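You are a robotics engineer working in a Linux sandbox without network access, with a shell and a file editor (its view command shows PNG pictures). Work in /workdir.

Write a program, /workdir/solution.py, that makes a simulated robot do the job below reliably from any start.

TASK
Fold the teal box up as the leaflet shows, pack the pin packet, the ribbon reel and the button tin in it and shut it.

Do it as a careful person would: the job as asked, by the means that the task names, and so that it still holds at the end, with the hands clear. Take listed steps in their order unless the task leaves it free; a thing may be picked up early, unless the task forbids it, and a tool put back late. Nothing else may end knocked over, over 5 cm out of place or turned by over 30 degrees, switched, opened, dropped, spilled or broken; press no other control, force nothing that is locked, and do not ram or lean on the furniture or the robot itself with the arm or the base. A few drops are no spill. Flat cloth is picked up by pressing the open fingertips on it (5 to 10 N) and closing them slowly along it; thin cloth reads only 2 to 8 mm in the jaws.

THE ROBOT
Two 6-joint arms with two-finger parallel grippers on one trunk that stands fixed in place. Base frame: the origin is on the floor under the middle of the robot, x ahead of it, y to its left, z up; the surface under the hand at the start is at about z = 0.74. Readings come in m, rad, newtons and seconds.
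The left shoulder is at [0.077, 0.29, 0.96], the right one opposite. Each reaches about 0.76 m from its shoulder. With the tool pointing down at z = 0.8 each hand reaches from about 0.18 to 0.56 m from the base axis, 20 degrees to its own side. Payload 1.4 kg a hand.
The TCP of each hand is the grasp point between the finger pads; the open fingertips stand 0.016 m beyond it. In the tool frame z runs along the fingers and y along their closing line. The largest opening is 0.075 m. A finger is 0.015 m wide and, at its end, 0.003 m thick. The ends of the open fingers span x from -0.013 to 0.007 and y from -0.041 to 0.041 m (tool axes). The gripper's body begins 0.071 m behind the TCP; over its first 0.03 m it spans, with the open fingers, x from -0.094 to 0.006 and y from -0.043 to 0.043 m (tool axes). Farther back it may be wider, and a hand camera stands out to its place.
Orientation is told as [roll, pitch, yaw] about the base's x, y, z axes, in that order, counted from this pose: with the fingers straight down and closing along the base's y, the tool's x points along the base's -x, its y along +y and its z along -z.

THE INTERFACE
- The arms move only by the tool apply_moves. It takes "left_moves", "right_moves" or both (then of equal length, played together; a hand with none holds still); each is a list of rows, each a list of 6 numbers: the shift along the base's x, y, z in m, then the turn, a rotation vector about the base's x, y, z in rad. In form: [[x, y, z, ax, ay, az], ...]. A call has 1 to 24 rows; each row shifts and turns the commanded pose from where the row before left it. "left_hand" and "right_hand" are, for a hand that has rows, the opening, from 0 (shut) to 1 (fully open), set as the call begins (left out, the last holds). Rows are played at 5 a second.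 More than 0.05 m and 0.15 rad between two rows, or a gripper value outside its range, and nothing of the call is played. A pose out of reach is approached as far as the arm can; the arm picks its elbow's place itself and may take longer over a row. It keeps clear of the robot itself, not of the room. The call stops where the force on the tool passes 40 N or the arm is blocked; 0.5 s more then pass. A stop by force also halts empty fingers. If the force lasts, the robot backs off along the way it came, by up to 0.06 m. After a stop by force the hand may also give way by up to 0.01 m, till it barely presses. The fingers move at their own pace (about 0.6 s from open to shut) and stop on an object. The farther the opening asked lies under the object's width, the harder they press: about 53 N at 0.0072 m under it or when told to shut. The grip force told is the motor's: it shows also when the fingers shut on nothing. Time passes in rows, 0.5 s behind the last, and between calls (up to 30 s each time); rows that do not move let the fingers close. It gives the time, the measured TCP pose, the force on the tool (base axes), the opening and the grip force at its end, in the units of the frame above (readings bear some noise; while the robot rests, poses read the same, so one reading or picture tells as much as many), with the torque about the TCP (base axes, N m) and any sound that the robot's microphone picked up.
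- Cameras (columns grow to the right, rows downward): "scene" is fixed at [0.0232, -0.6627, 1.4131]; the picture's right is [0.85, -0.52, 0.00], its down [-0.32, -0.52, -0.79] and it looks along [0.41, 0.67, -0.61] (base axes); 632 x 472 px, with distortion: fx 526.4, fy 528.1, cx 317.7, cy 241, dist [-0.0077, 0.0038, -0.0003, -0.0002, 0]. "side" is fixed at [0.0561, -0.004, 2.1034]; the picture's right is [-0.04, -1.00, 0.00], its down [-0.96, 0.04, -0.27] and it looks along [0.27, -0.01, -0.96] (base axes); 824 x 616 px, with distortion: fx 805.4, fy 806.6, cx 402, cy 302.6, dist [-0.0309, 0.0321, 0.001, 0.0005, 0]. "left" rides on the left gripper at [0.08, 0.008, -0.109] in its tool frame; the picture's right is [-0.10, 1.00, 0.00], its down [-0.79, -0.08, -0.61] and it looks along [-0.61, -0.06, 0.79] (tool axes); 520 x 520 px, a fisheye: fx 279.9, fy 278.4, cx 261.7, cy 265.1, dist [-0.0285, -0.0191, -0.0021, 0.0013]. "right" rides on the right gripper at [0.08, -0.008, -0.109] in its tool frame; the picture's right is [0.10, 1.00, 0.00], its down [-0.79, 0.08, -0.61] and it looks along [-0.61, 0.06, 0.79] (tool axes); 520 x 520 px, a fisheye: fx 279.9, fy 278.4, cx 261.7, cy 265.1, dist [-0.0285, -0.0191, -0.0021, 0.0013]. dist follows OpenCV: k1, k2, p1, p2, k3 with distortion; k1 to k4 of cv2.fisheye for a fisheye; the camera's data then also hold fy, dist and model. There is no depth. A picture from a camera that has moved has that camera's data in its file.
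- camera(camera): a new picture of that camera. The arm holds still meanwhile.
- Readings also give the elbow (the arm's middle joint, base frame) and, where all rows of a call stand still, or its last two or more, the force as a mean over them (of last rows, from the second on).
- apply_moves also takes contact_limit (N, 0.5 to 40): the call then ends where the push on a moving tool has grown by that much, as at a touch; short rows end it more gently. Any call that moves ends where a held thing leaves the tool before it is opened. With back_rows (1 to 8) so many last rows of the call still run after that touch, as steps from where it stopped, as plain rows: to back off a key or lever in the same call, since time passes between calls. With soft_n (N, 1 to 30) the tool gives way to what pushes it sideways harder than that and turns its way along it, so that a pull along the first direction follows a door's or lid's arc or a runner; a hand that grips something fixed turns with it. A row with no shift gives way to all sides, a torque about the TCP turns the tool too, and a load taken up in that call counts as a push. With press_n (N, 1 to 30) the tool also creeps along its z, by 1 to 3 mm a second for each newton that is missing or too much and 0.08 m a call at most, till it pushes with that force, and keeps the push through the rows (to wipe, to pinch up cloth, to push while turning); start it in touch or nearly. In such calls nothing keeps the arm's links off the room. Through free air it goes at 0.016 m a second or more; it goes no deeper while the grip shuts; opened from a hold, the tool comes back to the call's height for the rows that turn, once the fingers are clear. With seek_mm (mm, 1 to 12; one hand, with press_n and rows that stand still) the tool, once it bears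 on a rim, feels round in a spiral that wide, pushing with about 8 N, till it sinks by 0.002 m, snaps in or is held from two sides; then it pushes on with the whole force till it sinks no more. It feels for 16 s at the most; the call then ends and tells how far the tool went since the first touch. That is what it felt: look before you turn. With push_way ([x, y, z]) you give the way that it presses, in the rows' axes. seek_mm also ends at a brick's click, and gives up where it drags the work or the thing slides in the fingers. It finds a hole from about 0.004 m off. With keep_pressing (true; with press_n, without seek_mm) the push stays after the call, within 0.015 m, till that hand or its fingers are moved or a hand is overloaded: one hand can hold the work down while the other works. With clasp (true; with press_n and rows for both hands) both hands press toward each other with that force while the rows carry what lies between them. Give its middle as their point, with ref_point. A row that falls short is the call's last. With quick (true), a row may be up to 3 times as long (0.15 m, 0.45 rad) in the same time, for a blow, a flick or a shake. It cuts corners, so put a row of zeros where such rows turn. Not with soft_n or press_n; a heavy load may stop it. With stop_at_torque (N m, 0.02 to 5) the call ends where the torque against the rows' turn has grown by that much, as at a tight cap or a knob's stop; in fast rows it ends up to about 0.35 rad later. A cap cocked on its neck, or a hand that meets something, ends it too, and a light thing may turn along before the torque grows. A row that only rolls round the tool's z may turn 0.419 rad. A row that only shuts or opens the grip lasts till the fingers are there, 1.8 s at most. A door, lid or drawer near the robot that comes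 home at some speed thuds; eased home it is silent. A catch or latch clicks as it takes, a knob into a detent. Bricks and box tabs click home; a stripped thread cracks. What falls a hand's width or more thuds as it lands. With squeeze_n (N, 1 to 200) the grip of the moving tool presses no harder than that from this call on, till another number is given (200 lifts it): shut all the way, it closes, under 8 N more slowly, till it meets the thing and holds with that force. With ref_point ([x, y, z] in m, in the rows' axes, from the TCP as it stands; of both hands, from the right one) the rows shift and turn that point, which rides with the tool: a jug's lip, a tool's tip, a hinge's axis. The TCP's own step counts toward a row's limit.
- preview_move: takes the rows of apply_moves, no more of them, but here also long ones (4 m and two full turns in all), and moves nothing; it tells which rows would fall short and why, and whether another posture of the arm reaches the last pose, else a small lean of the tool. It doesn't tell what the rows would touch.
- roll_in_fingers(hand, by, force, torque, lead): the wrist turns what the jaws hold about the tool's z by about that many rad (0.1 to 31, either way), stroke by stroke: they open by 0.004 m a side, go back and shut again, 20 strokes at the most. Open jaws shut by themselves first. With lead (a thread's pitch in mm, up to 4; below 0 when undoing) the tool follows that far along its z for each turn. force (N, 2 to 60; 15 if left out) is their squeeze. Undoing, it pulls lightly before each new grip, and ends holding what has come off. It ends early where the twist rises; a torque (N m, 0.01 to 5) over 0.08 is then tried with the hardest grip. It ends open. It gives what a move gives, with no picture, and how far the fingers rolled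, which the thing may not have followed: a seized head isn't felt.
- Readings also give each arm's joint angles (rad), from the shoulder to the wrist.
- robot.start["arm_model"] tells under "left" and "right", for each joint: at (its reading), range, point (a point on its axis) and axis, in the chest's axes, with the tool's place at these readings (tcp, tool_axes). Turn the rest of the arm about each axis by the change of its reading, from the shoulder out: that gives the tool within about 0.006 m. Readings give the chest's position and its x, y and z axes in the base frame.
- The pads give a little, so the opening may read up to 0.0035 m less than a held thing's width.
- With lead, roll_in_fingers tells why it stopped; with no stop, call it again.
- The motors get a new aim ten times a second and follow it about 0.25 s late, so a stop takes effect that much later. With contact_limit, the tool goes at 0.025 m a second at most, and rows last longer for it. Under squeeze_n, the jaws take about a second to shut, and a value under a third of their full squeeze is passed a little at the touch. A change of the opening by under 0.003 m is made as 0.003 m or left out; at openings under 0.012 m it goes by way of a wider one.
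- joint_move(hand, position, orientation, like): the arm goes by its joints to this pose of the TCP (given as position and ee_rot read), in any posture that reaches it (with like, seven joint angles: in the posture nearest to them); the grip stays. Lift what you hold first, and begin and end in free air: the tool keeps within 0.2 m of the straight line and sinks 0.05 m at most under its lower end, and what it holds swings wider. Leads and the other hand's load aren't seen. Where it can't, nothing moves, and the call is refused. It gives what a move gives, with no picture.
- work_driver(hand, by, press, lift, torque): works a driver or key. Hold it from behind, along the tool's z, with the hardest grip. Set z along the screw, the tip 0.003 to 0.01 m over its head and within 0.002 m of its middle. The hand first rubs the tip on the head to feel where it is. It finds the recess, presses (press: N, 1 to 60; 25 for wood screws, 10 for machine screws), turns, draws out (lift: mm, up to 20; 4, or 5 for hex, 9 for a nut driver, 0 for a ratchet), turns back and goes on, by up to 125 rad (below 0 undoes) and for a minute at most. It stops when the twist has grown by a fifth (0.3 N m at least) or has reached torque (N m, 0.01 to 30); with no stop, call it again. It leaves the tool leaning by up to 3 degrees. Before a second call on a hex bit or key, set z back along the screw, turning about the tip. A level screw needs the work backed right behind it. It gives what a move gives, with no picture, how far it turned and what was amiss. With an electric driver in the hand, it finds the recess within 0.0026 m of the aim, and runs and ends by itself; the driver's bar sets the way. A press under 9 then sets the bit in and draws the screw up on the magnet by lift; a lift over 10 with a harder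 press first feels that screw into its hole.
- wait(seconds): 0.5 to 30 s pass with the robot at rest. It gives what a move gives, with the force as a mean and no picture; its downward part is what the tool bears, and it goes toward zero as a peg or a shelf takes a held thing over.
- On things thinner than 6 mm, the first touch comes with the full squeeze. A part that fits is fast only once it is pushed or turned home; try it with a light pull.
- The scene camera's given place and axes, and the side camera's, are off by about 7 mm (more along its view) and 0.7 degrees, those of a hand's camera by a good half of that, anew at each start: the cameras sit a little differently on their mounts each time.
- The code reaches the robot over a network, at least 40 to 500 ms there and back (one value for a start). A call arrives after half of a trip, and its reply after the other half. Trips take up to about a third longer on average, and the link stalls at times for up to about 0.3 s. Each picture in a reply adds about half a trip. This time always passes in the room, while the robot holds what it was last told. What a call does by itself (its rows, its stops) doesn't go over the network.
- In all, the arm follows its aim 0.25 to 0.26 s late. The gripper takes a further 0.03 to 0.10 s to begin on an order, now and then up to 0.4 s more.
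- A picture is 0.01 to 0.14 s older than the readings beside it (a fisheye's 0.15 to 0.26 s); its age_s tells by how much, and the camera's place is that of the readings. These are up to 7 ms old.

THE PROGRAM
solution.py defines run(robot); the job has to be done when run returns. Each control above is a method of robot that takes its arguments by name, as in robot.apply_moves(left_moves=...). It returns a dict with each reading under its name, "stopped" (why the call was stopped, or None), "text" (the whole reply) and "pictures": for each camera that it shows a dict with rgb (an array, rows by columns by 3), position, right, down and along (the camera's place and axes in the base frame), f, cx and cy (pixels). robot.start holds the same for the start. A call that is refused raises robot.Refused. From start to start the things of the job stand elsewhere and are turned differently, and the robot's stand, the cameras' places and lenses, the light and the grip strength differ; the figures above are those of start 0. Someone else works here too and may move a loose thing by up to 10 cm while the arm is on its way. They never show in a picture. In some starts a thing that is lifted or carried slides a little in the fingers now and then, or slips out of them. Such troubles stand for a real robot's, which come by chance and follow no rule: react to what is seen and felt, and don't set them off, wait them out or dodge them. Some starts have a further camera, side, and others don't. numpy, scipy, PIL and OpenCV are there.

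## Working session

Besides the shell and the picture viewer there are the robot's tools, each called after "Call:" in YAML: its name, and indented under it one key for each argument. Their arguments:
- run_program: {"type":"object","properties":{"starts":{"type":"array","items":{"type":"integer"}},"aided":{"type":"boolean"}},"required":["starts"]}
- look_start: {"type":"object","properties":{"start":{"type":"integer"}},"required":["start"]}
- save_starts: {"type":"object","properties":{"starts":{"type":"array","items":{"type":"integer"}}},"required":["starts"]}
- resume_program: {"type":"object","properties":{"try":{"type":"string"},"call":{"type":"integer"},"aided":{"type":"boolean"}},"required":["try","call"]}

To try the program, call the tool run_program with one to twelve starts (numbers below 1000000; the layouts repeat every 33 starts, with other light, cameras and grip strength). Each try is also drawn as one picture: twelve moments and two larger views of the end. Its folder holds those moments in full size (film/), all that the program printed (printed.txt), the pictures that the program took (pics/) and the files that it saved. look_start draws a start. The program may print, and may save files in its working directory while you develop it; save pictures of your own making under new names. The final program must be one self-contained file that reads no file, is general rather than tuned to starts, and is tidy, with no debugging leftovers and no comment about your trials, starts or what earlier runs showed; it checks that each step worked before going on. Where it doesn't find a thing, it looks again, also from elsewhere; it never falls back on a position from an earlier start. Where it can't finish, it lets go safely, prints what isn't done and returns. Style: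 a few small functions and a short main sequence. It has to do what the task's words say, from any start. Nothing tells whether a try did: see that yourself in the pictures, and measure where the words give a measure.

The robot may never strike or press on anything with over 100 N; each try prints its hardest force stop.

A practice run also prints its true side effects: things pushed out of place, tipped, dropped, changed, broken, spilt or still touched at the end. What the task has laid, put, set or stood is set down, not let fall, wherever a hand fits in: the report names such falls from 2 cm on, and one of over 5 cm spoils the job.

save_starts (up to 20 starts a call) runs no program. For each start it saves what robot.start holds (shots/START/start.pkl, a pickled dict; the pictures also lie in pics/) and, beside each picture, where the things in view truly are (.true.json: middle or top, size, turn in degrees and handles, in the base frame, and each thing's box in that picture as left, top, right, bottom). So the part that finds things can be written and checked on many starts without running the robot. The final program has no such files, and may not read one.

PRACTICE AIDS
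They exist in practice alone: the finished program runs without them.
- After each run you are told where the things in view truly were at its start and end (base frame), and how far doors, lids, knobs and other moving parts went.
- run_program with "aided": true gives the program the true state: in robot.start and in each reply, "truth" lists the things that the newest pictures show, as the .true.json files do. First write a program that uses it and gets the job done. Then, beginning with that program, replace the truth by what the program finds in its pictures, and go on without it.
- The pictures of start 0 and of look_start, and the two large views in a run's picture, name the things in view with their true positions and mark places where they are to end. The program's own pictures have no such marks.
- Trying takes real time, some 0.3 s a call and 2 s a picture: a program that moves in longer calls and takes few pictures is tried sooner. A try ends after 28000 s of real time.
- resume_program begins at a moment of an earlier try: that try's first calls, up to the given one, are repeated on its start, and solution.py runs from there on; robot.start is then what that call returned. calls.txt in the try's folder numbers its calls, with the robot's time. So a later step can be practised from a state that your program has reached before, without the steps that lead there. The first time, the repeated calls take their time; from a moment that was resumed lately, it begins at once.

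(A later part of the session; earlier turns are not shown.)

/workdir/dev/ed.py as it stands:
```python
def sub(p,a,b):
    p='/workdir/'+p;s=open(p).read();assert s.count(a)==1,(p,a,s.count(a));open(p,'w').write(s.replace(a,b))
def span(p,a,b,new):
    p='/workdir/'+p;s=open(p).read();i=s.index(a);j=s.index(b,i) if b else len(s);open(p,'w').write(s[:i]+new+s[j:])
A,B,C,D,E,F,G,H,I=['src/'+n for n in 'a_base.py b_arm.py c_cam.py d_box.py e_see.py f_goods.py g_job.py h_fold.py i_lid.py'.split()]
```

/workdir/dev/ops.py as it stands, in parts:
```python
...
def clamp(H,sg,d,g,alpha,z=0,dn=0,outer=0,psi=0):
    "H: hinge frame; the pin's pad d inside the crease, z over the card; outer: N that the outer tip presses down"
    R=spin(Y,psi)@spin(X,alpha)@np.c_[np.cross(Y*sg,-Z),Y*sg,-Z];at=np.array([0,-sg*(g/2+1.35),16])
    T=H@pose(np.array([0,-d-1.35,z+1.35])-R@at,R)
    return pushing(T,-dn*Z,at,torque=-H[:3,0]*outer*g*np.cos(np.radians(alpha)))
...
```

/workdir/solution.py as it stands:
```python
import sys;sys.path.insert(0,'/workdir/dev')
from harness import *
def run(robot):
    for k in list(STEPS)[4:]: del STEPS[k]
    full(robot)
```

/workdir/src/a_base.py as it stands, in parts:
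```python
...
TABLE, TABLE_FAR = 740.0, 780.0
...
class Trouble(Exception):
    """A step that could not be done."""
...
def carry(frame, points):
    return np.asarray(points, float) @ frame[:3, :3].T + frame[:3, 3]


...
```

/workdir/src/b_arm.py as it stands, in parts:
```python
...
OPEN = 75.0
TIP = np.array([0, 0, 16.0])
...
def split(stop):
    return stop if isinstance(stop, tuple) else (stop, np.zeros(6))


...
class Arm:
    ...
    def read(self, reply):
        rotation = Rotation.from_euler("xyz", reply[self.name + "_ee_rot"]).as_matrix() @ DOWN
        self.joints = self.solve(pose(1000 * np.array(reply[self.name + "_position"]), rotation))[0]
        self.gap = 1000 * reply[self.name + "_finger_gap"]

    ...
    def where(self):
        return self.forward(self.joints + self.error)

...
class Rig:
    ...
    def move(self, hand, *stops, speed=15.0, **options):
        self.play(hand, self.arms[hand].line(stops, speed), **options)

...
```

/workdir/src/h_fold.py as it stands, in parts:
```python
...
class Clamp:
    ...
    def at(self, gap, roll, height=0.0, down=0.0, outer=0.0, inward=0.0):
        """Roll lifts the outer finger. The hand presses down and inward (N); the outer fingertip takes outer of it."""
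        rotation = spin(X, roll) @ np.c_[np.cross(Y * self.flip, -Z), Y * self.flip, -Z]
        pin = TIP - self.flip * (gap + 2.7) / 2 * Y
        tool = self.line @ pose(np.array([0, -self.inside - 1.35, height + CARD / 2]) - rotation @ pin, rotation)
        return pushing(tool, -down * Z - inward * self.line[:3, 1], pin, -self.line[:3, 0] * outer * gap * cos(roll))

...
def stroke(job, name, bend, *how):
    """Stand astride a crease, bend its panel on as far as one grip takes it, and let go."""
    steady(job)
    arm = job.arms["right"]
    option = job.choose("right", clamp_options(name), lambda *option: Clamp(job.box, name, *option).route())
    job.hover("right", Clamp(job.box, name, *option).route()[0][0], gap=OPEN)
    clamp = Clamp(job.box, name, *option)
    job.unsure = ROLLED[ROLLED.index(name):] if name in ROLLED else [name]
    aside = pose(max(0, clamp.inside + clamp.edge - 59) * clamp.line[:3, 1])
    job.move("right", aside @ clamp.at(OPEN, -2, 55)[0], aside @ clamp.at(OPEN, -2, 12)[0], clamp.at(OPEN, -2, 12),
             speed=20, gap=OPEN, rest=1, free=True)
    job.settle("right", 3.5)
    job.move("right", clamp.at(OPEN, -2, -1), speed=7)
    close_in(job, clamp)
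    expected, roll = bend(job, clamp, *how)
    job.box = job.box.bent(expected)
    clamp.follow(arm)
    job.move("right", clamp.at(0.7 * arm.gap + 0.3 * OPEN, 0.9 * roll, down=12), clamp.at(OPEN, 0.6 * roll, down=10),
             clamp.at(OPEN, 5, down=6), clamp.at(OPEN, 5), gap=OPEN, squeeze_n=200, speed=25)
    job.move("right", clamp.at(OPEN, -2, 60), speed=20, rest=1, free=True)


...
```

```bash
cd /workdir; grep -n "" runs/097_start171/log.txt | grep -A32 "lift_front" | tail -75 | head -50 | cut -c1-200; grep -n "TROUBLE" runs/097_start171/log.txt | cut -c1-400 | head
```

```text
184:  m246 lift_front r tip[-19. -86.  13.] off[-3. -2.  0.] g49 f[-1. -6. 29.] [ 366. -360.  -14.] F37 Rim85 In34 LS89 LF93 RS84 RF88
185:  m248 stroke r tip[ -18. -113.    7.] off[-2. -3.  1.] g75 f[-2.  1.  0.] [ 367. -358.  -14.] F13 Rim49 In29 LS89 LF93 RS84 RF87
186:  m249 stroke r tip[ -18. -111.   61.] off[-2. -0. -0.] g75 f[ 1.  0. -0.] [ 366. -358.  -14.] F13 Rim49 In29 LS85 LF93 RS84 RF87
187:L250 t589 r s0.78 [ 376. -358.  -13.] d[ 9.6 -0.2  0.6] F28 Rim28 In33 LS87 LF95 LB91 RS81 RF87 RB80 | In33/29 Rim28/49 F28/13
188:  m251 stroke r tip[-16. -89.  14.] off[-0.  1.  1.] g75 f[ 1. -0.  0.] [ 366. -358.  -14.] F13 Rim49 In29 LS85 LF93 RS84 RF87
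189:  m252 stroke r tip[-18. -88.   1.] off[-2.  1.  1.] g75 f[ 0. -0.  4.] [ 366. -358.  -14.] F13 Rim49 In29 LS85 LF93 RS84 RF87
190:  m253 close_in r tip[-18. -89.   0.] off[-2.  1. -1.] g75 f[-0. -2. 14.] [ 366. -358.  -14.] F13 Rim49 In29 LS85 LF93 RS84 RF87
191:  m254 close_in r tip[-18. -85.   0.] off[-2. -3. -1.] g67 f[ 1. -6. 22.] [ 366. -358.  -14.] F12 Rim74 In29 LS85 LF93 RS84 RF87
192:  m255 lift_front r tip[-20. -78.  11.] off[-4. -5.  0.] g60 f[-1. -4. 29.] [ 366. -358.  -14.] F48 Rim67 In29 LS85 LF93 RS84 RF87
193:  m257 stroke r tip[ -18. -103.    7.] off[-2. -2.  1.] g75 f[-2. -0.  0.] [ 366. -358.  -14.] F21 Rim49 In29 LS85 LF93 RS84 RF87
194:  m258 stroke r tip[ -16. -101.   61.] off[-0.  0. -1.] g75 f[-0.  1. -0.] [ 366. -358.  -14.] F21 Rim49 In29 LS85 LF93 RS84 RF87
195:L259 t610 r s0.86 [ 376. -358.  -13.] d[9.6 0.2 0.6] F24 Rim36 In39 LS87 LF94 LB91 RS81 RF87 RB80 | In39/29 Rim36/49
196:  m260 stroke r tip[-14. -92.  16.] off[ 2. -1.  3.] g75 f[ 0. -1. -0.] [ 366. -358.  -14.] F21 Rim49 In29 LS85 LF93 RS84 RF87
197:  m261 stroke r tip[-18. -90.   2.] off[-2.  1.  2.] g75 f[ 1. -0.  5.] [ 366. -358.  -14.] F21 Rim49 In29 LS85 LF93 RS84 RF87
198:  m262 close_in r tip[-18. -90.   1.] off[-2.  1.  0.] g75 f[-0. -2. 16.] [ 366. -358.  -14.] F21 Rim49 In29 LS85 LF93 RS84 RF87
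199:  m263 close_in r tip[-18. -85.   1.] off[-2. -1. -0.] g65 f[-0. -6. 23.] [ 366. -359.  -14.] F21 Rim65 In29 LS85 LF93 RS84 RF87
200:  m264 lift_front r tip[-19. -77.  12.] off[-3. -3.  0.] g53 f[ 0. -4. 28.] [ 366. -359.  -14.] F62 Rim56 In29 LS85 LF93 LB91 RS84 RF87
201:  m266 stroke r tip[ -17. -100.    8.] off[-1. -3.  2.] g75 f[-2.  1.  0.] [ 366. -359.  -14.] F30 Rim49 In29 LS85 LF93 RS84 RF87
202:  m267 stroke r tip[-17. -98.  62.] off[-1. -0.  1.] g75 f[ 1. -1. -1.] [ 366. -359.  -14.] F30 Rim49 In29 LS85 LF93 RS84 RF87
203:L268 t631 r s0.87 [ 375. -358.  -13.] d[9.5 1.2 0.6] F32 Rim36 In40 LS87 LF94 LB91 RS80 RF87 RB80 | In40/29 Rim36/49
204:L271 t641 r s0.85 [ 376. -357.  -13.] d[9.8 2.2 0.8] F33 Rim36 In40 LS87 LF94 LB91 RS81 RF87 RB80 | In40/29 Rim36/49
205:  m272 roll_front r tip[ -0. -88.  51.] off[-0. -0.  0.] g75 f[-0. -0.  1.] [ 366. -359.  -14.] F30 Rim49 In29 LS85 LF93 RS84 RF87
206:  m273 roll_front r tip[ -1. -87.  21.] off[-1.  0.  1.] g75 f[0. 0. 1.] [ 366. -359.  -14.] F30 Rim49 In29 LS85 LF93 RS84 RF87
207:  m274 insist r tip[ -2. -71.  29.] off[-2. -2. -3.] g75 f[ 2. -2. -0.] [ 366. -358.  -14.] F42 Rim49 In29 LS85 LF93 RS84 RF87
208:  m275 insist r tip[  1. -63.  30.] off[ 1. -6.  0.] g75 f[ 2. -4.  0.] [ 368. -353.  -14.] F47 Rim49 In29 LS85 LF93 RS84 RF87
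209:  m276 insist r tip[  0. -52.  34.] off[ 0. -6.  2.] g75 f[ 2. -6.  2.] [ 369. -349.  -13.] F57 Rim49 In29 LS85 LF93 RS84 RF87
210:  m277 insist r tip[  0. -44.  37.] off[ 0. -5.  4.] g75 f[ 2. -6.  2.] [ 369. -347.  -13.] F65 Rim49 In29 LS85 LF93 LB91 RS84 RF87
211:  m278 insist r tip[  1. -52.  54.] off[ 1. -3. -8.] g75 f[-0. -3.  0.] [ 369. -347.  -13.] F59 Rim49 In29 LS85 LF93 RS84 RF87
212:  m279 insist r tip[  2. -57.  55.] off[ 2. -2. -4.] g64 f[-1. -3.  0.] [ 370. -347.  -13.] F59 Rim48 In29 LS85 LF93 RS84 RF87
213:  m280 insist r tip[  2. -61.  48.] off[ 2. -3. -6.] g50 f[ 2. -7. -1.] [ 370. -347.  -13.] F57 Rim49 In43 LS85 LF93 RS84 RF87
214:  m281 insist r tip[  1. -61.  46.] off[ 1. -1. -1.] g44 f[ 2. -6.  0.] [ 370. -347.  -13.] F53 Rim37 In73 LS85 LF93 RS84 RF87
215:  m282 insist r tip[  0. -54.  39.] off[ 0.  5. -2.] g43 f[ 2. -4.  0.] [ 369. -347.  -13.] F68 Rim32 In84 LS86 LF94 RS86 RF94
216:  m283 insist r tip[  0. -54.  32.] off[ 0.  6. -2.] g42 f[ 2. -2.  0.] [ 369. -347.  -13.] F73 Rim32 In85 LS88 LF99 RS88 RF99
217:  m284 insist r tip[  0. -57.  29.] off[0. 5. 0.] g41 f[ 1. -2.  7.] [ 369. -347.  -13.] F70 Rim30 In94 LS91 LF93 RS90 RF91
218:  m285 insist r tip[  0. -56.  28.] off[0. 9. 5.] g39 f[ 1. -2.  6.] [ 369. -347.  -13.] F75 Rim16 In109 LS92 LF95 RS91 RF94
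219:  m286 roll_front r tip[  0. -58.  27.] off[ 0. 15.  8.] g38 f[-3.  1. 12.] [ 369. -347.  -13.] F76 Rim9 In116 LS92 LF89 RS91 RF89
220:  m287 roll_front r tip[  1. -60.  28.] off[ 1. 13.  8.] g38 f[0. 2. 2.] [ 369. -347.  -13.] F76 Rim9 In116 LS92 LF89 RS91 RF89
221:  m288 roll_front r tip[ -2. -61.  26.] off[-2.  5.  4.] g75 f[ 1. -1.  0.] [ 369. -347.  -13.] F45 Rim27 In64 LS89 LF89 RS84 RF87
222:  m289 roll_front r tip[  1. -60.  97.] off[1. 5. 2.] g75 f[-0. -1. -1.] [ 369. -347.  -13.] F42 Rim28 In64 LS89 LF89 RS84 RF87
223:L290 t672 r s0.86 [ 380. -346.  -12.] d[10.7  1.1  0.7] F41 Rim43 In52 LS90 LF93 LB91 RS82 RF88 RB79 | In52/64 Rim43/28 LF93/89
224:L298 t689 l s0.91 [ 377. -346.  -11.] d[ 9.6 -0.1  1.2] F41 Rim42 In51 LS90 LF93 LB91 RS83 RF88 RB79 | In51/64 LF93/89 Rim42/28
225:  m299 step l tip[  6. 274.   2.] off[-4.  2. -5.] g75 f[-2.  3. 16.] [ 367. -346.  -12.] Rim28 In64 LS89 LF89 LB91 RB77
226:L301 t695 r s0.83 [ 377. -345.  -11.] d[10.2  1.   1.2] F41 Rim42 In52 LS90 LF91 LB91 RS83 RF89 RB79 | In52/64 Rim42/28
227:  m302 roll_front r tip[ -2. -81.  57.] off[-2.  1.  0.] g75 f[-0.  0.  1.] [ 367. -346.  -12.] F42 Rim28 In64 LS89 LF89 RS84 RF87
228:  m305 roll_front r tip[ -2. -82.  27.] off[-2.  0.  1.] g75 f[-1. -1.  2.] [ 367. -346.  -12.] F42 Rim28 In64 LS89 LF89 RS84 RF87
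229:  m306 insist r tip[  0. -72.  25.] off[ 0. -7. -0.] g75 f[ 2. -4.  1.] [ 367. -346.  -12.] F44 Rim32 In64 LS89 LF89 RS84 RF87
230:  m307 insist r tip[ -1. -58.  31.] off[-1. -4. -0.] g75 f[ 2. -4.  2.] [ 367. -346.  -12.] F62 Rim34 In64 LS89 LF89 RS84 RF87
231:  m308 insist r tip[ -1. -48.  32.] off[-1. -3. -1.] g75 f[ 2. -3.  1.] [ 367. -346.  -12.] F77 Rim34 In64 LS89 LF89 RS84 RF87
232:  m309 insist r tip[ -1. -38.  33.] off[-1.  1. -0.] g75 f[ 3. -3.  1.] [ 367. -346.  -12.] F91 Rim34 In64 LS89 LF90 LB91 RS84 RF92
174:  TROUBLE a move was cut short: stopped in row 5 (right hand): the force on the tool passed its limit at 40 N (the readings are from after the stop); the commanded pose is now the measured one
395:  TROUBLE the front wall does not stay rolled in
```

```bash
cd /workdir; sed -n 166,184p runs/097_start171/log.txt | cut -c1-220; sed -n 150,295p src/b_arm.py
```

```text
L225 t530 r s0.73 [ 378. -358.  -13.] d[9.9 2.  1.1] Rim37 In35 LS90 LF93 LB91 RS81 RF88 RB80 
  m226 stroke r tip[ -20. -112.   29.] off[-4. -5. 16.] g75 f[ 1. -3.  9.] [ 366. -360.  -14.] Rim37 In35 LS92 LF91 RS84 RF87
  m230 stroke r tip[ -21. -110.   28.] off[-5. -3. 28.] g74 f[-0. -8. 28.] [ 367. -360.  -14.] Rim37 In35 LS92 LF92 RS84 RF87
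  m231 close_in r tip[ -22. -110.   26.] off[-6. -3. 25.] g74 f[-2. -8. 32.] [ 367. -360.  -14.] Rim37 In35 LS92 LF92 RS84 RF87
[232] stops so far: 1, the hardest at 40 N
[232] stopped in row 5 (right hand): the force on the tool passed its limit at 40 N (the readings are from after the stop); the commanded pose is now the measured one
  m233 take_stop l tip[ 21. 273.   2.] off[-2.  1. -3.] g75 f[ 0.  1. 10.] [ 367. -360.  -14.] Rim44 In43 LS92 LF92 RS84 RF87
  m233 close_in r tip[ -21. -101.   30.] off[-0. -1.  1.] g53 f[ 0. -1.  4.] [ 367. -360.  -14.] Rim44 In43 LS92 LF92 RS84 RF87
  TROUBLE a move was cut short: stopped in row 5 (right hand): the force on the tool passed its limit at 40 N (the readings are from after the stop); the commanded pose is now the measured one
  m234 let_go r tip[ -21. -106.   31.] off[-0. -5.  1.] g75 f[ 1.  0. -0.] [ 366. -360.  -14.] Rim37 In35 LS92 LF98 RS84 RF87
  m235 let_go r tip[ -25. -105.   48.] off[-5. -3. -7.] g75 f[ 0.  1. -1.] [ 366. -359.  -14.] Rim37 In35 LS89 LF94 RS84 RF87
  m236 let_go r tip[ -21. -106.   97.] off[-0. -4. -3.] g75 f[-1.  0. -1.] [ 366. -359.  -14.] Rim37 In35 LS89 LF93 RS84 RF87
L237 t550 r s0.72 [ 377. -358.  -13.] d[10.5  0.9  0.8] Rim36 In35 LS90 LF95 LB92 RS81 RF88 RB80 
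L241 t568 r s0.70 [ 376. -359.  -13.] d[9.8 0.3 0.6] Rim36 In35 LS90 LF95 LB92 RS81 RF88 RB80 
  m242 stroke r tip[ -14. -106.   15.] off[2. 1. 2.] g75 f[ 1. -0. -1.] [ 366. -359.  -14.] Rim37 In35 LS89 LF93 RS84 RF87
  m243 stroke r tip[ -17. -105.    2.] off[-1.  1.  1.] g75 f[-1. -1.  5.] [ 366. -359.  -14.] Rim37 In35 LS89 LF93 RS84 RF87
  m244 close_in r tip[ -18. -105.    1.] off[-2.  1. -0.] g75 f[ 0. -1. 14.] [ 366. -359.  -14.] Rim37 In35 LS89 LF93 RS84 RF87
  m245 close_in r tip[-17. -96.   1.] off[-1.  3. -1.] g56 f[-1. -3. 24.] [ 366. -360.  -14.] Rim47 In42 LS89 LF93 RS84 RF87
  m246 lift_front r tip[-19. -86.  13.] off[-3. -2.  0.] g49 f[-1. -6. 29.] [ 366. -360.  -14.] F37 Rim85 In34 LS89 LF93 RS84 RF88
        return step * [0.001, 0.001, 0.001, 1, 1, 1]

    def learn_friction(self, before):
        moved = self.joints - before
        for side, ran in enumerate([(moved > 0.004) & (self.way > 0.99), (moved < -0.004) & (self.way < -0.99)]):
            change = np.clip(self.sent - self.joints - self.trail[side], -0.008, 0.008)
            self.trail[side] += 0.4 * change * ran

    def line(self, stops, speed=15.0):
        """Rows along straight lines through stops, each a pose or a (pose, load); speed is in mm a row."""
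        here, load, path = self.goal(), self.load, []
        for stop in stops:
            target, push = split(stop)
            count = 1 + int(max(distance(here, target), 3 * np.linalg.norm((push - load)[:3])) / speed)
            path += [(between(here, target, k / count), load + (push - load) * k / count)
                     for k in range(1, count + 1)]
            here, load = target, push
        return path

    def swing(self, start, target):
        """Poses through free air that turn each joint evenly, keep off the stand and never sink under the lower end."""
        first, last = self.solve(start)[0], self.solve(target)[0]
        floor = min(self.lowest(start), self.lowest(target))
        count = 2 + int(max(np.abs(last - first).max() / 0.13, np.linalg.norm((target - start)[:3, 3]) / 40))
        tools = [self.kept_off(self.forward(joints)) for joints in np.linspace(first, last, count)[1:-1]] + [target]
        highs = [raised(tool, max(0, floor - self.lowest(tool))) for tool in tools]
        return [high if self.solve(high)[1] > 0 else tool for tool, high in zip(tools, highs)]

    def flight(self, target, over, obstacles):
        """Poses from over the hand to over a target, with the fingertips so high at least, and clear of some balls."""
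        def room(tool):
            return clearance(self.balls(self.solve(tool)[0], np.r_[HAND_BALLS, FINGER_BALLS]), obstacles)

        options = []
        for height in TABLE + over + np.arange(0, 190, 25):
            start, end = (self.in_reach(raised(tool, max(0, height - self.lowest(tool)))) for tool in (self.goal(), target))
            tools = [start] + self.swing(start, end)
            if not options or min(self.solve(tool)[1] for tool in tools) > 0:
                options.append((min(10, *map(room, tools)), tools))
        return max(options, key=lambda option: option[0])[1]


class Rig:
    """Both arms and their cameras."""

    def __init__(self, robot):
        self.robot, self.reply, self.clicks = robot, robot.start, 0
        self.arms = {name: Arm(name, robot.start) for name in HANDS}

    def take_in(self, reply):
        self.reply, self.clicks = reply, self.clicks + ("click" in reply["text"])
        for arm in self.arms.values():
            arm.read(reply)

    def play(self, hand, path, gap=None, rest=0, free=False, slips=3, **options):
        """Run a list of (pose, load), one a row; free tells that the hand touches nothing on the way.

        Card that slides between the fingers stops a call; unless the hand is to hold it, the move goes on.
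        """
        arm, rows = self.arms[hand], []
        if min(arm.solve(tool)[1] for tool, _ in path) < -0.03:
            raise NoRoom(f"a pose is out of the {hand} hand's reach")
        for tool, load in path:
            step = arm.row(tool, load)
            parts = 1 + int(max(np.linalg.norm(step[:3]) / 0.048, np.linalg.norm(step[3:]) / 0.145))
            rows += [(step / parts).tolist()] * parts
        rows += [[0.0] * 6] * rest
        if gap is not None:
            options[hand + "_hand"], arm.holds = float(np.clip(gap / OPEN, 0, 1)), False
        before = arm.joints
        for first in range(0, len(rows), 24):
            self.take_in(self.robot.apply_moves(**{hand + "_moves": rows[first:first + 24]}, **options))
            short = re.findall(r"short by ([\d.]+) m", self.reply["text"])
            arm.adrift |= bool(short)
            if why := self.reply["stopped"] or any(float(length) > 0.004 for length in short) and "out of reach":
                self.take_stop(hand)
                if arm.holds or not slips or "left the tool" not in why:
                    raise (NoRoom if short else Trouble)(f"a move was cut short: {why}")
                left = path[np.argmin([distance(arm.where(), tool) for tool, _ in path]):]
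                return self.play(hand, arm.line(left[:1], 8) + left[1:], gap, rest, slips=slips - 1, **options)
        if free:
            arm.learn_friction(before)

    def take_stop(self, hand):
        """A stop ends the push of both hands; one that was holding the box down does so again."""
        arm, other = self.arms[hand], self.arms[HANDS[hand == "left"]]
        arm.begin_at(arm.joints)
        arm.adrift, load = True, other.load
        if self.reply["stopped"] or "now the measured one" in self.reply["text"]:
            other.begin_at(other.joints)
            other.adrift = True
            if load.any():
                self.move(other.name, (other.goal(), load), rest=1)

    def move(self, hand, *stops, speed=15.0, **options):
        self.play(hand, self.arms[hand].line(stops, speed), **options)

    def insist(self, hand, way, most, slack):
        """Go through (stop, gap) against a load that is not well known: what one falls short by is added at the next."""
        arm, extra = self.arms[hand], np.zeros(3)
        for stop, gap in way:
            tool, load = split(stop)
            self.move(hand, (tool, load + pushing(tool, extra)[1]), gap=gap, speed=8, rest=1)
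            if (carry(arm.where(), TIP) - carry(tool, TIP))[2] > slack:
                raise Trouble("a finger has come down on something")
            extra += 0.5 * arm.missing_force()
            extra *= most / max(most, np.linalg.norm(extra))

    def grip(self, hand, gap, squeeze=200, rest=0):
        """Work the fingers where the hand is, and tell how far they stay apart."""
        arm = self.arms[hand]
        self.play(hand, [(arm.goal(), arm.load)], gap, rest, squeeze_n=squeeze)
        arm.holds = gap == 0
        return arm.gap

    def wait(self, seconds):
        self.take_in(self.robot.wait(seconds=seconds))
        if stop := re.search(r"stopped \((left|right) hand\)[^;]*", self.reply["text"]):
            self.take_stop(stop[1])
            raise Trouble(f"a wait was cut short: {stop[0]}")

    def settle(self, hand, within=2.0):
        """Creep in free air till the readings agree with the goal."""
        arm = self.arms[hand]
        target = arm.goal()
        if arm.adrift or distance(arm.where(), target) > 20:
            self.realign(hand)
        for _ in range(3):
            if distance(arm.where(), target) < within:
                return
            short, arm.aim = arm.sent - arm.joints, arm.joints.copy()
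            for side, stuck in enumerate([short > arm.trail[0], short < arm.trail[1]]):
                arm.trail[side] += np.clip(short - arm.trail[side], -0.008, 0.008) * stuck
            self.move(hand, target, speed=6, rest=1, free=True)

    def realign(self, hand):
        """After a stop the robot's command is not known exactly: set it anew."""
        arm = self.arms[hand]
        tool = arm.forward(arm.aim)
        angles = Rotation.from_matrix(tool[:3, :3] @ DOWN).as_euler("xyz")
        try:
            reply = self.robot.joint_move(hand=hand, position=(tool[:3, 3] / 1000).tolist(), orientation=angles.tolist())
        except self.robot.Refused:
            return
        self.take_in(reply)
        arm.begin_at(arm.aim)
```

```bash
cd /workdir; for f in runs/08[4-9]_start*/log.txt runs/09*_start*/log.txt; do if grep -q "passed its limit" $f; then echo "== $f"; grep -B5 -m1 "passed its limit" $f | grep "^  m" | cut -c1-150; fi; done 2>/dev/null | head -90
```

```text
== runs/084_start106/log.txt
  m449 stroke r tip[  1. 263.  11.] off[ 1. -2. -2.] g74 f[-3.  1. -0.] [ 399. -175.  180.] F89 Rim86 In94 Fl31 LS89 LF90 LW95 RS89 RF90 RW98
  m450 stroke r tip[  2. 263.   1.] off[ 2. -2.  1.] g74 f[ 1. -1.  6.] [ 400. -175.  180.] F89 Rim86 In94 Fl31 LS89 LF90 LW95 RS89 RF90 RW98
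  m451 level r tip[  2. 263.  -0.] off[ 2. -2. -1.] g74 f[-1. -1. 12.] [ 400. -175.  180.] F89 Rim86 In94 Fl31 LS89 LF90 LW95 RS89 RF90 RW98
  m452 catch_edge r tip[  2. 262.   0.] off[ 2. -2. -1.] g74 f[ 1. -1. 21.] [ 400. -175.  180.] F89 Rim86 In94 Fl31 LS89 LF90 LW95 RS89 RF90 RW98
== runs/084_start124/log.txt
  m609 insist r tip[-1. -4. 85.] off[-1. 38. 25.] g45 f[-3.  4. 13.] [ 410. -128. -179.] Rim82 In96 B56 Lid69 Fl67 LS89 LB110 LW89 RS89 RB109 RW93
  m610 insist r tip[  1. -15.  80.] off[ 1. 32. 18.] g52 f[-1.  4. 12.] [ 408. -101. -180.] Rim82 In96 B39 Lid77 Fl71 LS89 LB97 LW89 RS89 RB95 RW93
  m611 insist r tip[  0. -19.  78.] off[ 0. 33. 16.] g61 f[-2.  4. 15.] [ 407.  -97. -179.] Rim82 In96 B36 Lid79 Fl69 LS89 LB96 LW89 RS89 RB94 RW93
  m612 tuck_in r tip[  4. -15.  69.] off[ 4. 38. 20.] g61 f[-1.  5. 33.] [ 407.  -96. -179.] Rim82 In96 B32 Lid82 Fl70 LS89 LB98 LW89 RS89 RB98 RW93
== runs/087_start147/log.txt
  m250 stroke r tip[ -14. -131.   64.] off[ 2. -0. -1.] g75 f[-2.  0. -0.] [ 361. -407.  -30.] Rim49 In37 LS87 LF89 RS83 RF87
  m255 stroke r tip[-16. -96.  15.] off[-0.  0.  2.] g75 f[ 2.  1. -1.] [ 361. -407.  -30.] Rim49 In37 LS87 LF89 RS83 RF87
== runs/087_start157/log.txt
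  m460 pick_up r tip[-324. -115.   19.] off[-5. -5.  8.] g41 f[0. 0. 1.] [ 396. -175. -179.] F89 Rim81 In98 LS89 LF90 LB91 LW90 RF90
  m461 put_in r tip[-319. -112.  101.] off[-0. -3. -5.] g41 f[ 1.  0. -0.] [ 396. -175. -179.] F89 Rim81 In98 LS89 LF90 LB91 LW90 RF90
  m469 set_down r tip[34. 28.  6.] off[-2. -1.  2.] g41 f[-0.  2. 20.] [ 399. -177. -177.] F89 Rim81 In98 B44 LS89 LF90 LB91 RS89 RF90 RB85 RW94
== runs/090_start150/log.txt
  m131 stroke r tip[89. -1.  8.] off[ 4. -1.  2.] g74 f[-1.  0.  2.] [ 380. -336.  -20.] RS60
  m132 stroke r tip[86.  0. 61.] off[ 1.  0. -1.] g74 f[-2.  1. -1.] [ 380. -336.  -20.] RS60
  m134 stroke r tip[73. -0. 15.] off[ 2. -0.  1.] g74 f[ 2. -0. -0.] [ 380. -336.  -20.] RS60
== runs/092_start227/log.txt
  m265 stroke r tip[-18. -99.   0.] off[-2. -1.  0.] g75 f[ 0. -0.  4.] [ 411. -344.  -13.] Rim47 In36 LS84 LF91 RS84 RF91
  m266 close_in r tip[-18. -99.  -1.] off[-2. -1. -3.] g75 f[ 1. -2. 15.] [ 411. -344.  -13.] Rim47 In36 LS84 LF91 RS84 RF91
  m267 close_in r tip[-18. -92.  -2.] off[-2. -2. -3.] g62 f[ 1. -4. 19.] [ 411. -344.  -13.] Rim58 In37 LS84 LF91 RS84 RF91
  m268 lift_front r tip[-20. -83.   8.] off[-4. -2. -7.] g52 f[-1. -7. 23.] [ 411. -344.  -13.] F37 Rim83 In36 LS84 LF91 RS84 RF91
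== runs/092_start237/log.txt
  m240 stroke r tip[-19. -94.   3.] off[-3.  1.  3.] g75 f[0. 1. 6.] [ 390. -364.  -15.] Rim62 In40 LS88 LF92 RS84 RF89
  m241 close_in r tip[-20. -95.   2.] off[-4.  1.  1.] g75 f[-1.  1. 16.] [ 390. -364.  -15.] Rim62 In40 LS88 LF92 RS84 RF89
  m242 close_in r tip[-20. -88.   2.] off[-4. -0.  0.] g63 f[ 1. -4. 22.] [ 390. -364.  -15.] Rim90 In40 LS88 LF92 RS84 RF89
  m243 lift_front r tip[-21. -81.  16.] off[-5. -4.  1.] g54 f[-1. -6. 27.] [ 390. -364.  -15.] F45 Rim81 In36 LS88 LF92 RS84 RF98
== runs/092_start240/log.txt
  m121 stroke r tip[93. -2.  7.] off[ 5. -2.  1.] g75 f[-1. -0.  2.] [ 347. -384.  -30.] RS21
  m122 stroke r tip[90.  0. 63.] off[1. 0. 2.] g75 f[-1.  0. -1.] [ 347. -384.  -30.] RS21
  m124 stroke r tip[90. -0. 13.] off[-1. -0. -0.] g75 f[ 2.  0. -1.] [ 347. -384.  -30.] RS21
== runs/092_start241/log.txt
  m456 stroke r tip[  0. 264.   8.] off[0. 4. 2.] g75 f[ 2. -1. -0.] [ 386. -176.  178.] F89 Rim82 In97 Fl58 LS90 LF90 LW95 RS89 RF90 RW96
  m457 stroke r tip[ -2. 262.  62.] off[-2.  2.  0.] g75 f[ 0. -0. -1.] [ 386. -176.  178.] F89 Rim82 In97 Fl58 LS90 LF90 LB91 LW95 RS89 RF90
  m459 stroke r tip[ -1. 254.  15.] off[-1.  2.  2.] g75 f[-2.  0. -1.] [ 386. -176.  178.] F89 Rim82 In97 Fl57 LS90 LF90 LW95 RS89 RF90 RW96
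== runs/093_start168/log.txt
  m368 wipe r tip[ -0. -77.  27.] off[-0. -3.  8.] g9 f[ 2.  4. 20.] [ 356. -350.  -21.] F90 Rim70 In110 LS89 LF90 RS88 RF90
  m369 wipe r tip[ -0. -77.  26.] off[-0. -4.  7.] g9 f[ 2.  4. 26.] [ 356. -350.  -21.] F90 Rim70 In110 LS89 LF90 RS88 RF90
  m370 wipe r tip[ -3. -77.  25.] off[-3. -4.  6.] g9 f[ 1.  5. 30.] [ 356. -350.  -21.] F90 Rim70 In110 LS89 LF90 RS88 RF90
  m371 wipe r tip[ -5. -77.  22.] off[-5. -4.  3.] g9 f[ 0.  4. 34.] [ 356. -350.  -21.] F90 Rim71 In109 LS89 LF90 RS88 RF90
== runs/097_start171/log.txt
  m226 stroke r tip[ -20. -112.   29.] off[-4. -5. 16.] g75 f[ 1. -3.  9.] [ 366. -360.  -14.] Rim37 In35 LS92 LF91 RS84 RF87
  m230 stroke r tip[ -21. -110.   28.] off[-5. -3. 28.] g74 f[-0. -8. 28.] [ 367. -360.  -14.] Rim37 In35 LS92 LF92 RS84 RF87
  m231 close_in r tip[ -22. -110.   26.] off[-6. -3. 25.] g74 f[-2. -8. 32.] [ 367. -360.  -14.] Rim37 In35 LS92 LF92 RS84 RF87
```

```bash
cd /workdir; for s in 087_start147 090_start150 092_start240 092_start241; do f=runs/$s/log.txt; echo "== $f"; grep -B3 -A4 -m1 "passed its limit" $f | cut -c1-230; done; for s in 226 230 231; do grep -B2 -A2 "40 N" runs/091_start$s/printed.txt | cut -c1-200; grep -n "stop" runs/091_start$s/calls.txt | head -3 | cut -c1-300; done
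```

```text
== runs/087_start147/log.txt
L254 t563 r s0.79 [ 364. -404.  -31.] d[ 2.7  2.6 -0.7] F4 Rim38 In45 LS88 LF91 LB91 RS80 RF87 RB88 | In45/37 F4/0 Rim38/49
  m255 stroke r tip[-16. -96.  15.] off[-0.  0.  2.] g75 f[ 2.  1. -1.] [ 361. -407.  -30.] Rim49 In37 LS87 LF89 RS83 RF87
[256] stops so far: 1, the hardest at 40 N
[256] stopped in row 2 (right hand): the force on the tool passed its limit at 40 N (the readings are from after the stop); the commanded pose is now the measured one
  m257 take_stop l tip[  5. 267.   2.] off[-3.  0. -4.] g75 f[-2. -0.  9.] [ 361. -407.  -30.] Rim49 In36 LS87 LF89 RS83 RF87
  m257 stroke r tip[-20. -96.   3.] off[-0. -0.  0.] g75 f[-0. -0.  1.] [ 361. -407.  -30.] Rim49 In36 LS87 LF89 RS83 RF87
  TROUBLE a move was cut short: stopped in row 2 (right hand): the force on the tool passed its limit at 40 N (the readings are from after the stop); the commanded pose is now the measured one
  m258 let_go r tip[-20. -96.   3.] off[-0. -0.  0.] g75 f[ 1. -0.  0.] [ 361. -407.  -30.] Rim49 In36 LS87 LF89 RS83 RF87
== runs/090_start150/log.txt
L133 t266 r s0.86 [ 368. -347.  -21.] d[-11.7 -11.2  -0.6] LS61 RS62 
  m134 stroke r tip[73. -0. 15.] off[ 2. -0.  1.] g74 f[ 2. -0. -0.] [ 380. -336.  -20.] RS60
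[135] stops so far: 1, the hardest at 40 N
[135] stopped in row 2 (right hand): the force on the tool passed its limit at 40 N (the readings are from after the stop); the commanded pose is now the measured one
  m136 take_stop l tip[  4. 272.   5.] off[-2.  1. -3.] g75 f[-3.  0. 11.] [ 380. -336.  -20.] RS60
  m136 stroke r tip[70. -1.  4.] off[-0. -0.  0.] g74 f[ 1. -0.  0.] [ 380. -336.  -20.] RS60
  TROUBLE a move was cut short: stopped in row 2 (right hand): the force on the tool passed its limit at 40 N (the readings are from after the stop); the commanded pose is now the measured one
  m137 let_go r tip[70. -1.  4.] off[-0.  0.  0.] g74 f[ 0. -0.  0.] [ 380. -336.  -20.] RS60
== runs/092_start240/log.txt
L123 t258 r s0.85 [ 341. -386.  -31.] d[-5.6 -2.1 -1.2] LS62 RS21 
  m124 stroke r tip[90. -0. 13.] off[-1. -0. -0.] g75 f[ 2.  0. -1.] [ 347. -384.  -30.] RS21
[125] stops so far: 1, the hardest at 40 N
[125] stopped in row 2 (right hand): the force on the tool passed its limit at 40 N (the readings are from after the stop); the commanded pose is now the measured one
  m126 take_stop l tip[  7. 283.   4.] off[-3. -1. -3.] g75 f[-1.  1.  9.] [ 347. -384.  -30.] RS21
  m126 stroke r tip[90. -1.  2.] off[-0. -0.  0.] g75 f[0. 0. 1.] [ 347. -384.  -30.] RS21
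  TROUBLE a move was cut short: stopped in row 2 (right hand): the force on the tool passed its limit at 40 N (the readings are from after the stop); the commanded pose is now the measured one
  m127 let_go r tip[90. -1.  2.] off[-1. -0. -0.] g75 f[-1. -1.  0.] [ 347. -384.  -30.] RS21
== runs/092_start241/log.txt
L458 t1112 r s0.79 [ 395. -173. -180.] d[8.8 2.8 1.7] F89 Rim80 In98 Fl56 LS90 LF92 LB89 LW95 RS89 RF92 RB86 RW96 
  m459 stroke r tip[ -1. 254.  15.] off[-1.  2.  2.] g75 f[-2.  0. -1.] [ 386. -176.  178.] F89 Rim82 In97 Fl57 LS90 LF90 LW95 RS89 RF90 RW96
[460] stops so far: 1, the hardest at 40 N
[460] stopped in row 2 (right hand): the force on the tool passed its limit at 40 N (the readings are from after the stop); the commanded pose is now the measured one
  m461 take_stop l tip[  4. -12.   3.] off[ 3. -2. -3.] g75 f[-0.  1. 10.] [ 386. -177.  178.] F89 Rim82 In97 Fl57 LS90 LF90 LW95 RS89 RF90 RW96
  m461 stroke r tip[ -0. 253.   4.] off[0. 0. 0.] g75 f[-0. -0.  2.] [ 386. -177.  178.] F89 Rim82 In97 Fl57 LS90 LF90 LW95 RS89 RF90 RW96
  TROUBLE a move was cut short: stopped in row 2 (right hand): the force on the tool passed its limit at 40 N (the readings are from after the stop); the commanded pose is now the measured one
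  m462 let_go r tip[ -0. 254.   4.] off[0. 0. 0.] g75 f[-0.  1.  0.] [ 386. -177.  178.] F89 Rim82 In97 Fl57 LS90 LF90 LW95 RS89 RF90 RW96
trying again: a move was cut short: stopped in row 1 (left hand): the force on the tool passed its limit at 40 N (the readings are from after the stop); the commanded pose is now the measured one
trying again: a move was cut short: stopped in row 2 (right hand): the force on the tool passed its limit at 40 N (the readings are from after the stop); the commanded pose is now the measured one
trying again: the outer finger has missed the edge
trying again: a move was cut short: stopped in row 2 (right hand): the force on the tool passed its limit at 40 N (the readings are from after the stop); the commanded pose is now the measured one
```

```bash
cd /workdir; python3 - <<'E'
import glob,re
n=0
for f in sorted(glob.glob('runs/08[3-9]_start*/log.txt')+glob.glob('runs/09*_start*/log.txt')):
    L=[l for l in open(f,errors='ignore')]
    for i,l in enumerate(L[:-1]):
        m=re.match(r'\s+m(\d+) stroke r tip\[(.*?)\]',l)
        if m and re.match(r'\s+m\d+ (level|close_in)',L[i+1]):
            n+=1
            z=float(m[2].split()[2])
            if z>8:
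                print(f[5:18],l[:150].rstrip()); print('      ',L[i+1][:140].rstrip()); print('      ',L[i+2][:140].rstrip())
print(n)
E
```

```text
092_start227/   m277 stroke r tip[ -23. -133.   35.] off[ -7. -37.  35.] g75 f[-0.  1.  0.] [ 406. -353.  -13.] F11 Rim37 In29 LS84 LF91 RS84 RF91
         m278 close_in r tip[ -19. -131.   31.] off[ -3. -35.  30.] g75 f[ 1. -1.  1.] [ 406. -353.  -13.] F11 Rim37 In29 LS84 LF91 RS84 RF91
         m279 close_in r tip[ -21. -119.   21.] off[ -5. -31.  19.] g54 f[ 1. -0.  1.] [ 406. -353.  -13.] F11 Rim37 In29 LS84 LF91 RS84 RF91
092_start237/   m269 stroke r tip[ -38. -118.   24.] off[-22. -27.  23.] g75 f[ 0. -0.  1.] [ 384. -389.  -14.] F18 Rim54 In33 LS86 LF99 RS84 RF89
         m270 close_in r tip[ -39. -118.   26.] off[-23. -27.  25.] g75 f[ 0. -0.  0.] [ 384. -389.  -14.] F18 Rim54 In33 LS85 LF99 RS84 RF89
         m271 close_in r tip[ -30. -102.   11.] off[-14. -18.   9.] g56 f[ 1. -1. -1.] [ 384. -390.  -14.] F18 Rim54 In33 LS86 LF110 RS84 RF89
092_start237/   m281 stroke r tip[ -35. -111.   15.] off[-19. -17.  15.] g75 f[ 0. -1.  0.] [ 387. -391.  -14.] F15 Rim48 In31 LS86 LF106 RS84 RF89
         m282 close_in r tip[ -33. -109.   27.] off[-17. -15.  25.] g75 f[-1.  0. -1.] [ 387. -391.  -14.] F15 Rim48 In31 LS85 LF104 RS84 RF89
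         m283 close_in r tip[-20. -99.  13.] off[ -4. -13.  11.] g57 f[ 1.  1. -1.] [ 387. -391.  -14.] F15 Rim48 In31 LS86 LF100 RS84 RF89
092_start237/   m356 stroke r tip[ -17. -143.   12.] off[ -1. -49.  12.] g75 f[ 5.  1. 16.] [ 378. -391.  -16.] Rim62 In40 LS81 LF94 RS83 RF89
         m357 close_in r tip[ -30. -139.   21.] off[-14. -46.  20.] g75 f[ 1. -0.  0.] [ 377. -391.  -16.] F8 Rim62 In40 LS81 LF94 RS83 RF89
         m358 close_in r tip[ -29. -132.   12.] off[-13. -45.  10.] g57 f[ 0. -1.  7.] [ 377. -391.  -16.] Rim62 In40 LS81 LF94 RS83 RF89
097_start171/   m230 stroke r tip[ -21. -110.   28.] off[-5. -3. 28.] g74 f[-0. -8. 28.] [ 367. -360.  -14.] Rim37 In35 LS92 LF92 RS84 RF87
         m231 close_in r tip[ -22. -110.   26.] off[-6. -3. 25.] g74 f[-2. -8. 32.] [ 367. -360.  -14.] Rim37 In35 LS92 LF92 RS84 RF87
       [232] stops so far: 1, the hardest at 40 N
1233
```

```bash
cd /workdir/dev; cat > e99.py <<'E'
from ed import *
sub(H, '''    job.move("right", clamp.at(OPEN, -2, -1), speed=7)
''', '''    job.move("right", clamp.at(OPEN, -2, -1), speed=4)
    if carry(arm.where(), TIP)[2] > TABLE + 16:
        raise Trouble("a finger has come down on something")
''')
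E
PYTHONPATH=. python3 e99.py; cd ..; cat src/[a-x]_*.py > solution.py; python3 -m pyflakes solution.py 2>&1 | head; python3 -c "import ast;ast.parse(open('solution.py').read())"; cd dev; (timeout 200 python3 dry2.py 3 2>&1 | tail -12 | cut -c1-200); sed -n 1,104p ../src/a_base.py
```

```text
python3.13: No module named pyflakes
3 t999 F89 Rim80 In98 B88 Lid92 Fl87 LS90 LF90 LB90 LW96 RS90 RF90 RB90 RW96
    sides:-0.01/154/17 _ears:0.19/41/87 front:0.26/214/44 d_lid:0.18/59/17 l28>28/-90 l47>47/-90 l35>35/-90 pack:0.18/142/11 shut:0.15/68/22
"""Fold the teal box, pack the pin packet, the ribbon reel and the button tin in it, and shut it.

The left hand holds the box down while the right one works its creases. A model of the card is matched to the hand
cameras' pictures after each step, and a step is done again till its result is seen.
"""
import re
from functools import partial
from itertools import product, takewhile

import cv2
import numpy as np
from scipy.linalg import block_diag
from scipy.ndimage import map_coordinates
from scipy.optimize import least_squares
from scipy.spatial.transform import Rotation

# Lengths are in mm, hinge angles in degrees, joint angles in rad, poses are 4 x 4 matrices.
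HANDS = ("left", "right")
TABLE, TABLE_FAR = 740.0, 780.0
X, Y, Z = np.eye(3)
DOWN = np.diag([-1.0, 1.0, -1.0])


class Trouble(Exception):
    """A step that could not be done."""


class NoRoom(Trouble):
    """A step that an arm cannot do where the box now is."""


# ---------------------------------------------------------------- geometry

def turn(vector):
    return cv2.Rodrigues(np.asarray(vector, float))[0]


def turn_of(rotation):
    return Rotation.from_matrix(rotation).as_rotvec()


def spin(axis, degrees):
    return turn(np.asarray(axis, float) * np.radians(degrees))


def pose(position=(0, 0, 0), rotation=np.eye(3)):
    out = np.eye(4)
    out[:3, :3], out[:3, 3] = rotation, position
    return out


def about(point, rotation):
    return pose(point - rotation @ point, rotation)


def inverse(frame):
    return pose(-frame[:3, :3].T @ frame[:3, 3], frame[:3, :3].T)


def carry(frame, points):
    return np.asarray(points, float) @ frame[:3, :3].T + frame[:3, 3]


def unit(vector):
    return np.asarray(vector, float) / np.maximum(np.linalg.norm(vector, axis=-1, keepdims=True), 1e-9)


def between(a, b, share):
    return pose(a[:3, 3] + share * (b[:3, 3] - a[:3, 3]),
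                turn(share * turn_of(b[:3, :3] @ a[:3, :3].T)) @ a[:3, :3])


def step_between(a, b):
    return np.r_[b[:3, 3] - a[:3, 3], turn_of(b[:3, :3] @ a[:3, :3].T)]


def nudged(frame, step):
    return pose(frame[:3, 3] + step[:3], turn(step[3:]) @ frame[:3, :3])


def distance(a, b):
    """How far apart two poses are, in mm; a turn counts as it moves a point 150 mm out."""
    step = step_between(a, b)
    return max(np.linalg.norm(step[:3]), 150 * np.linalg.norm(step[3:]))


def raised(tool, height):
    return pose(height * Z) @ tool


def drawn_back(tool, length):
    return tool @ pose(-length * Z)


def sin(degrees):
    return np.sin(np.radians(degrees))


def cos(degrees):
    return np.cos(np.radians(degrees))


def heading(vector):
    return np.degrees(np.arctan2(vector[1], vector[0]))
```

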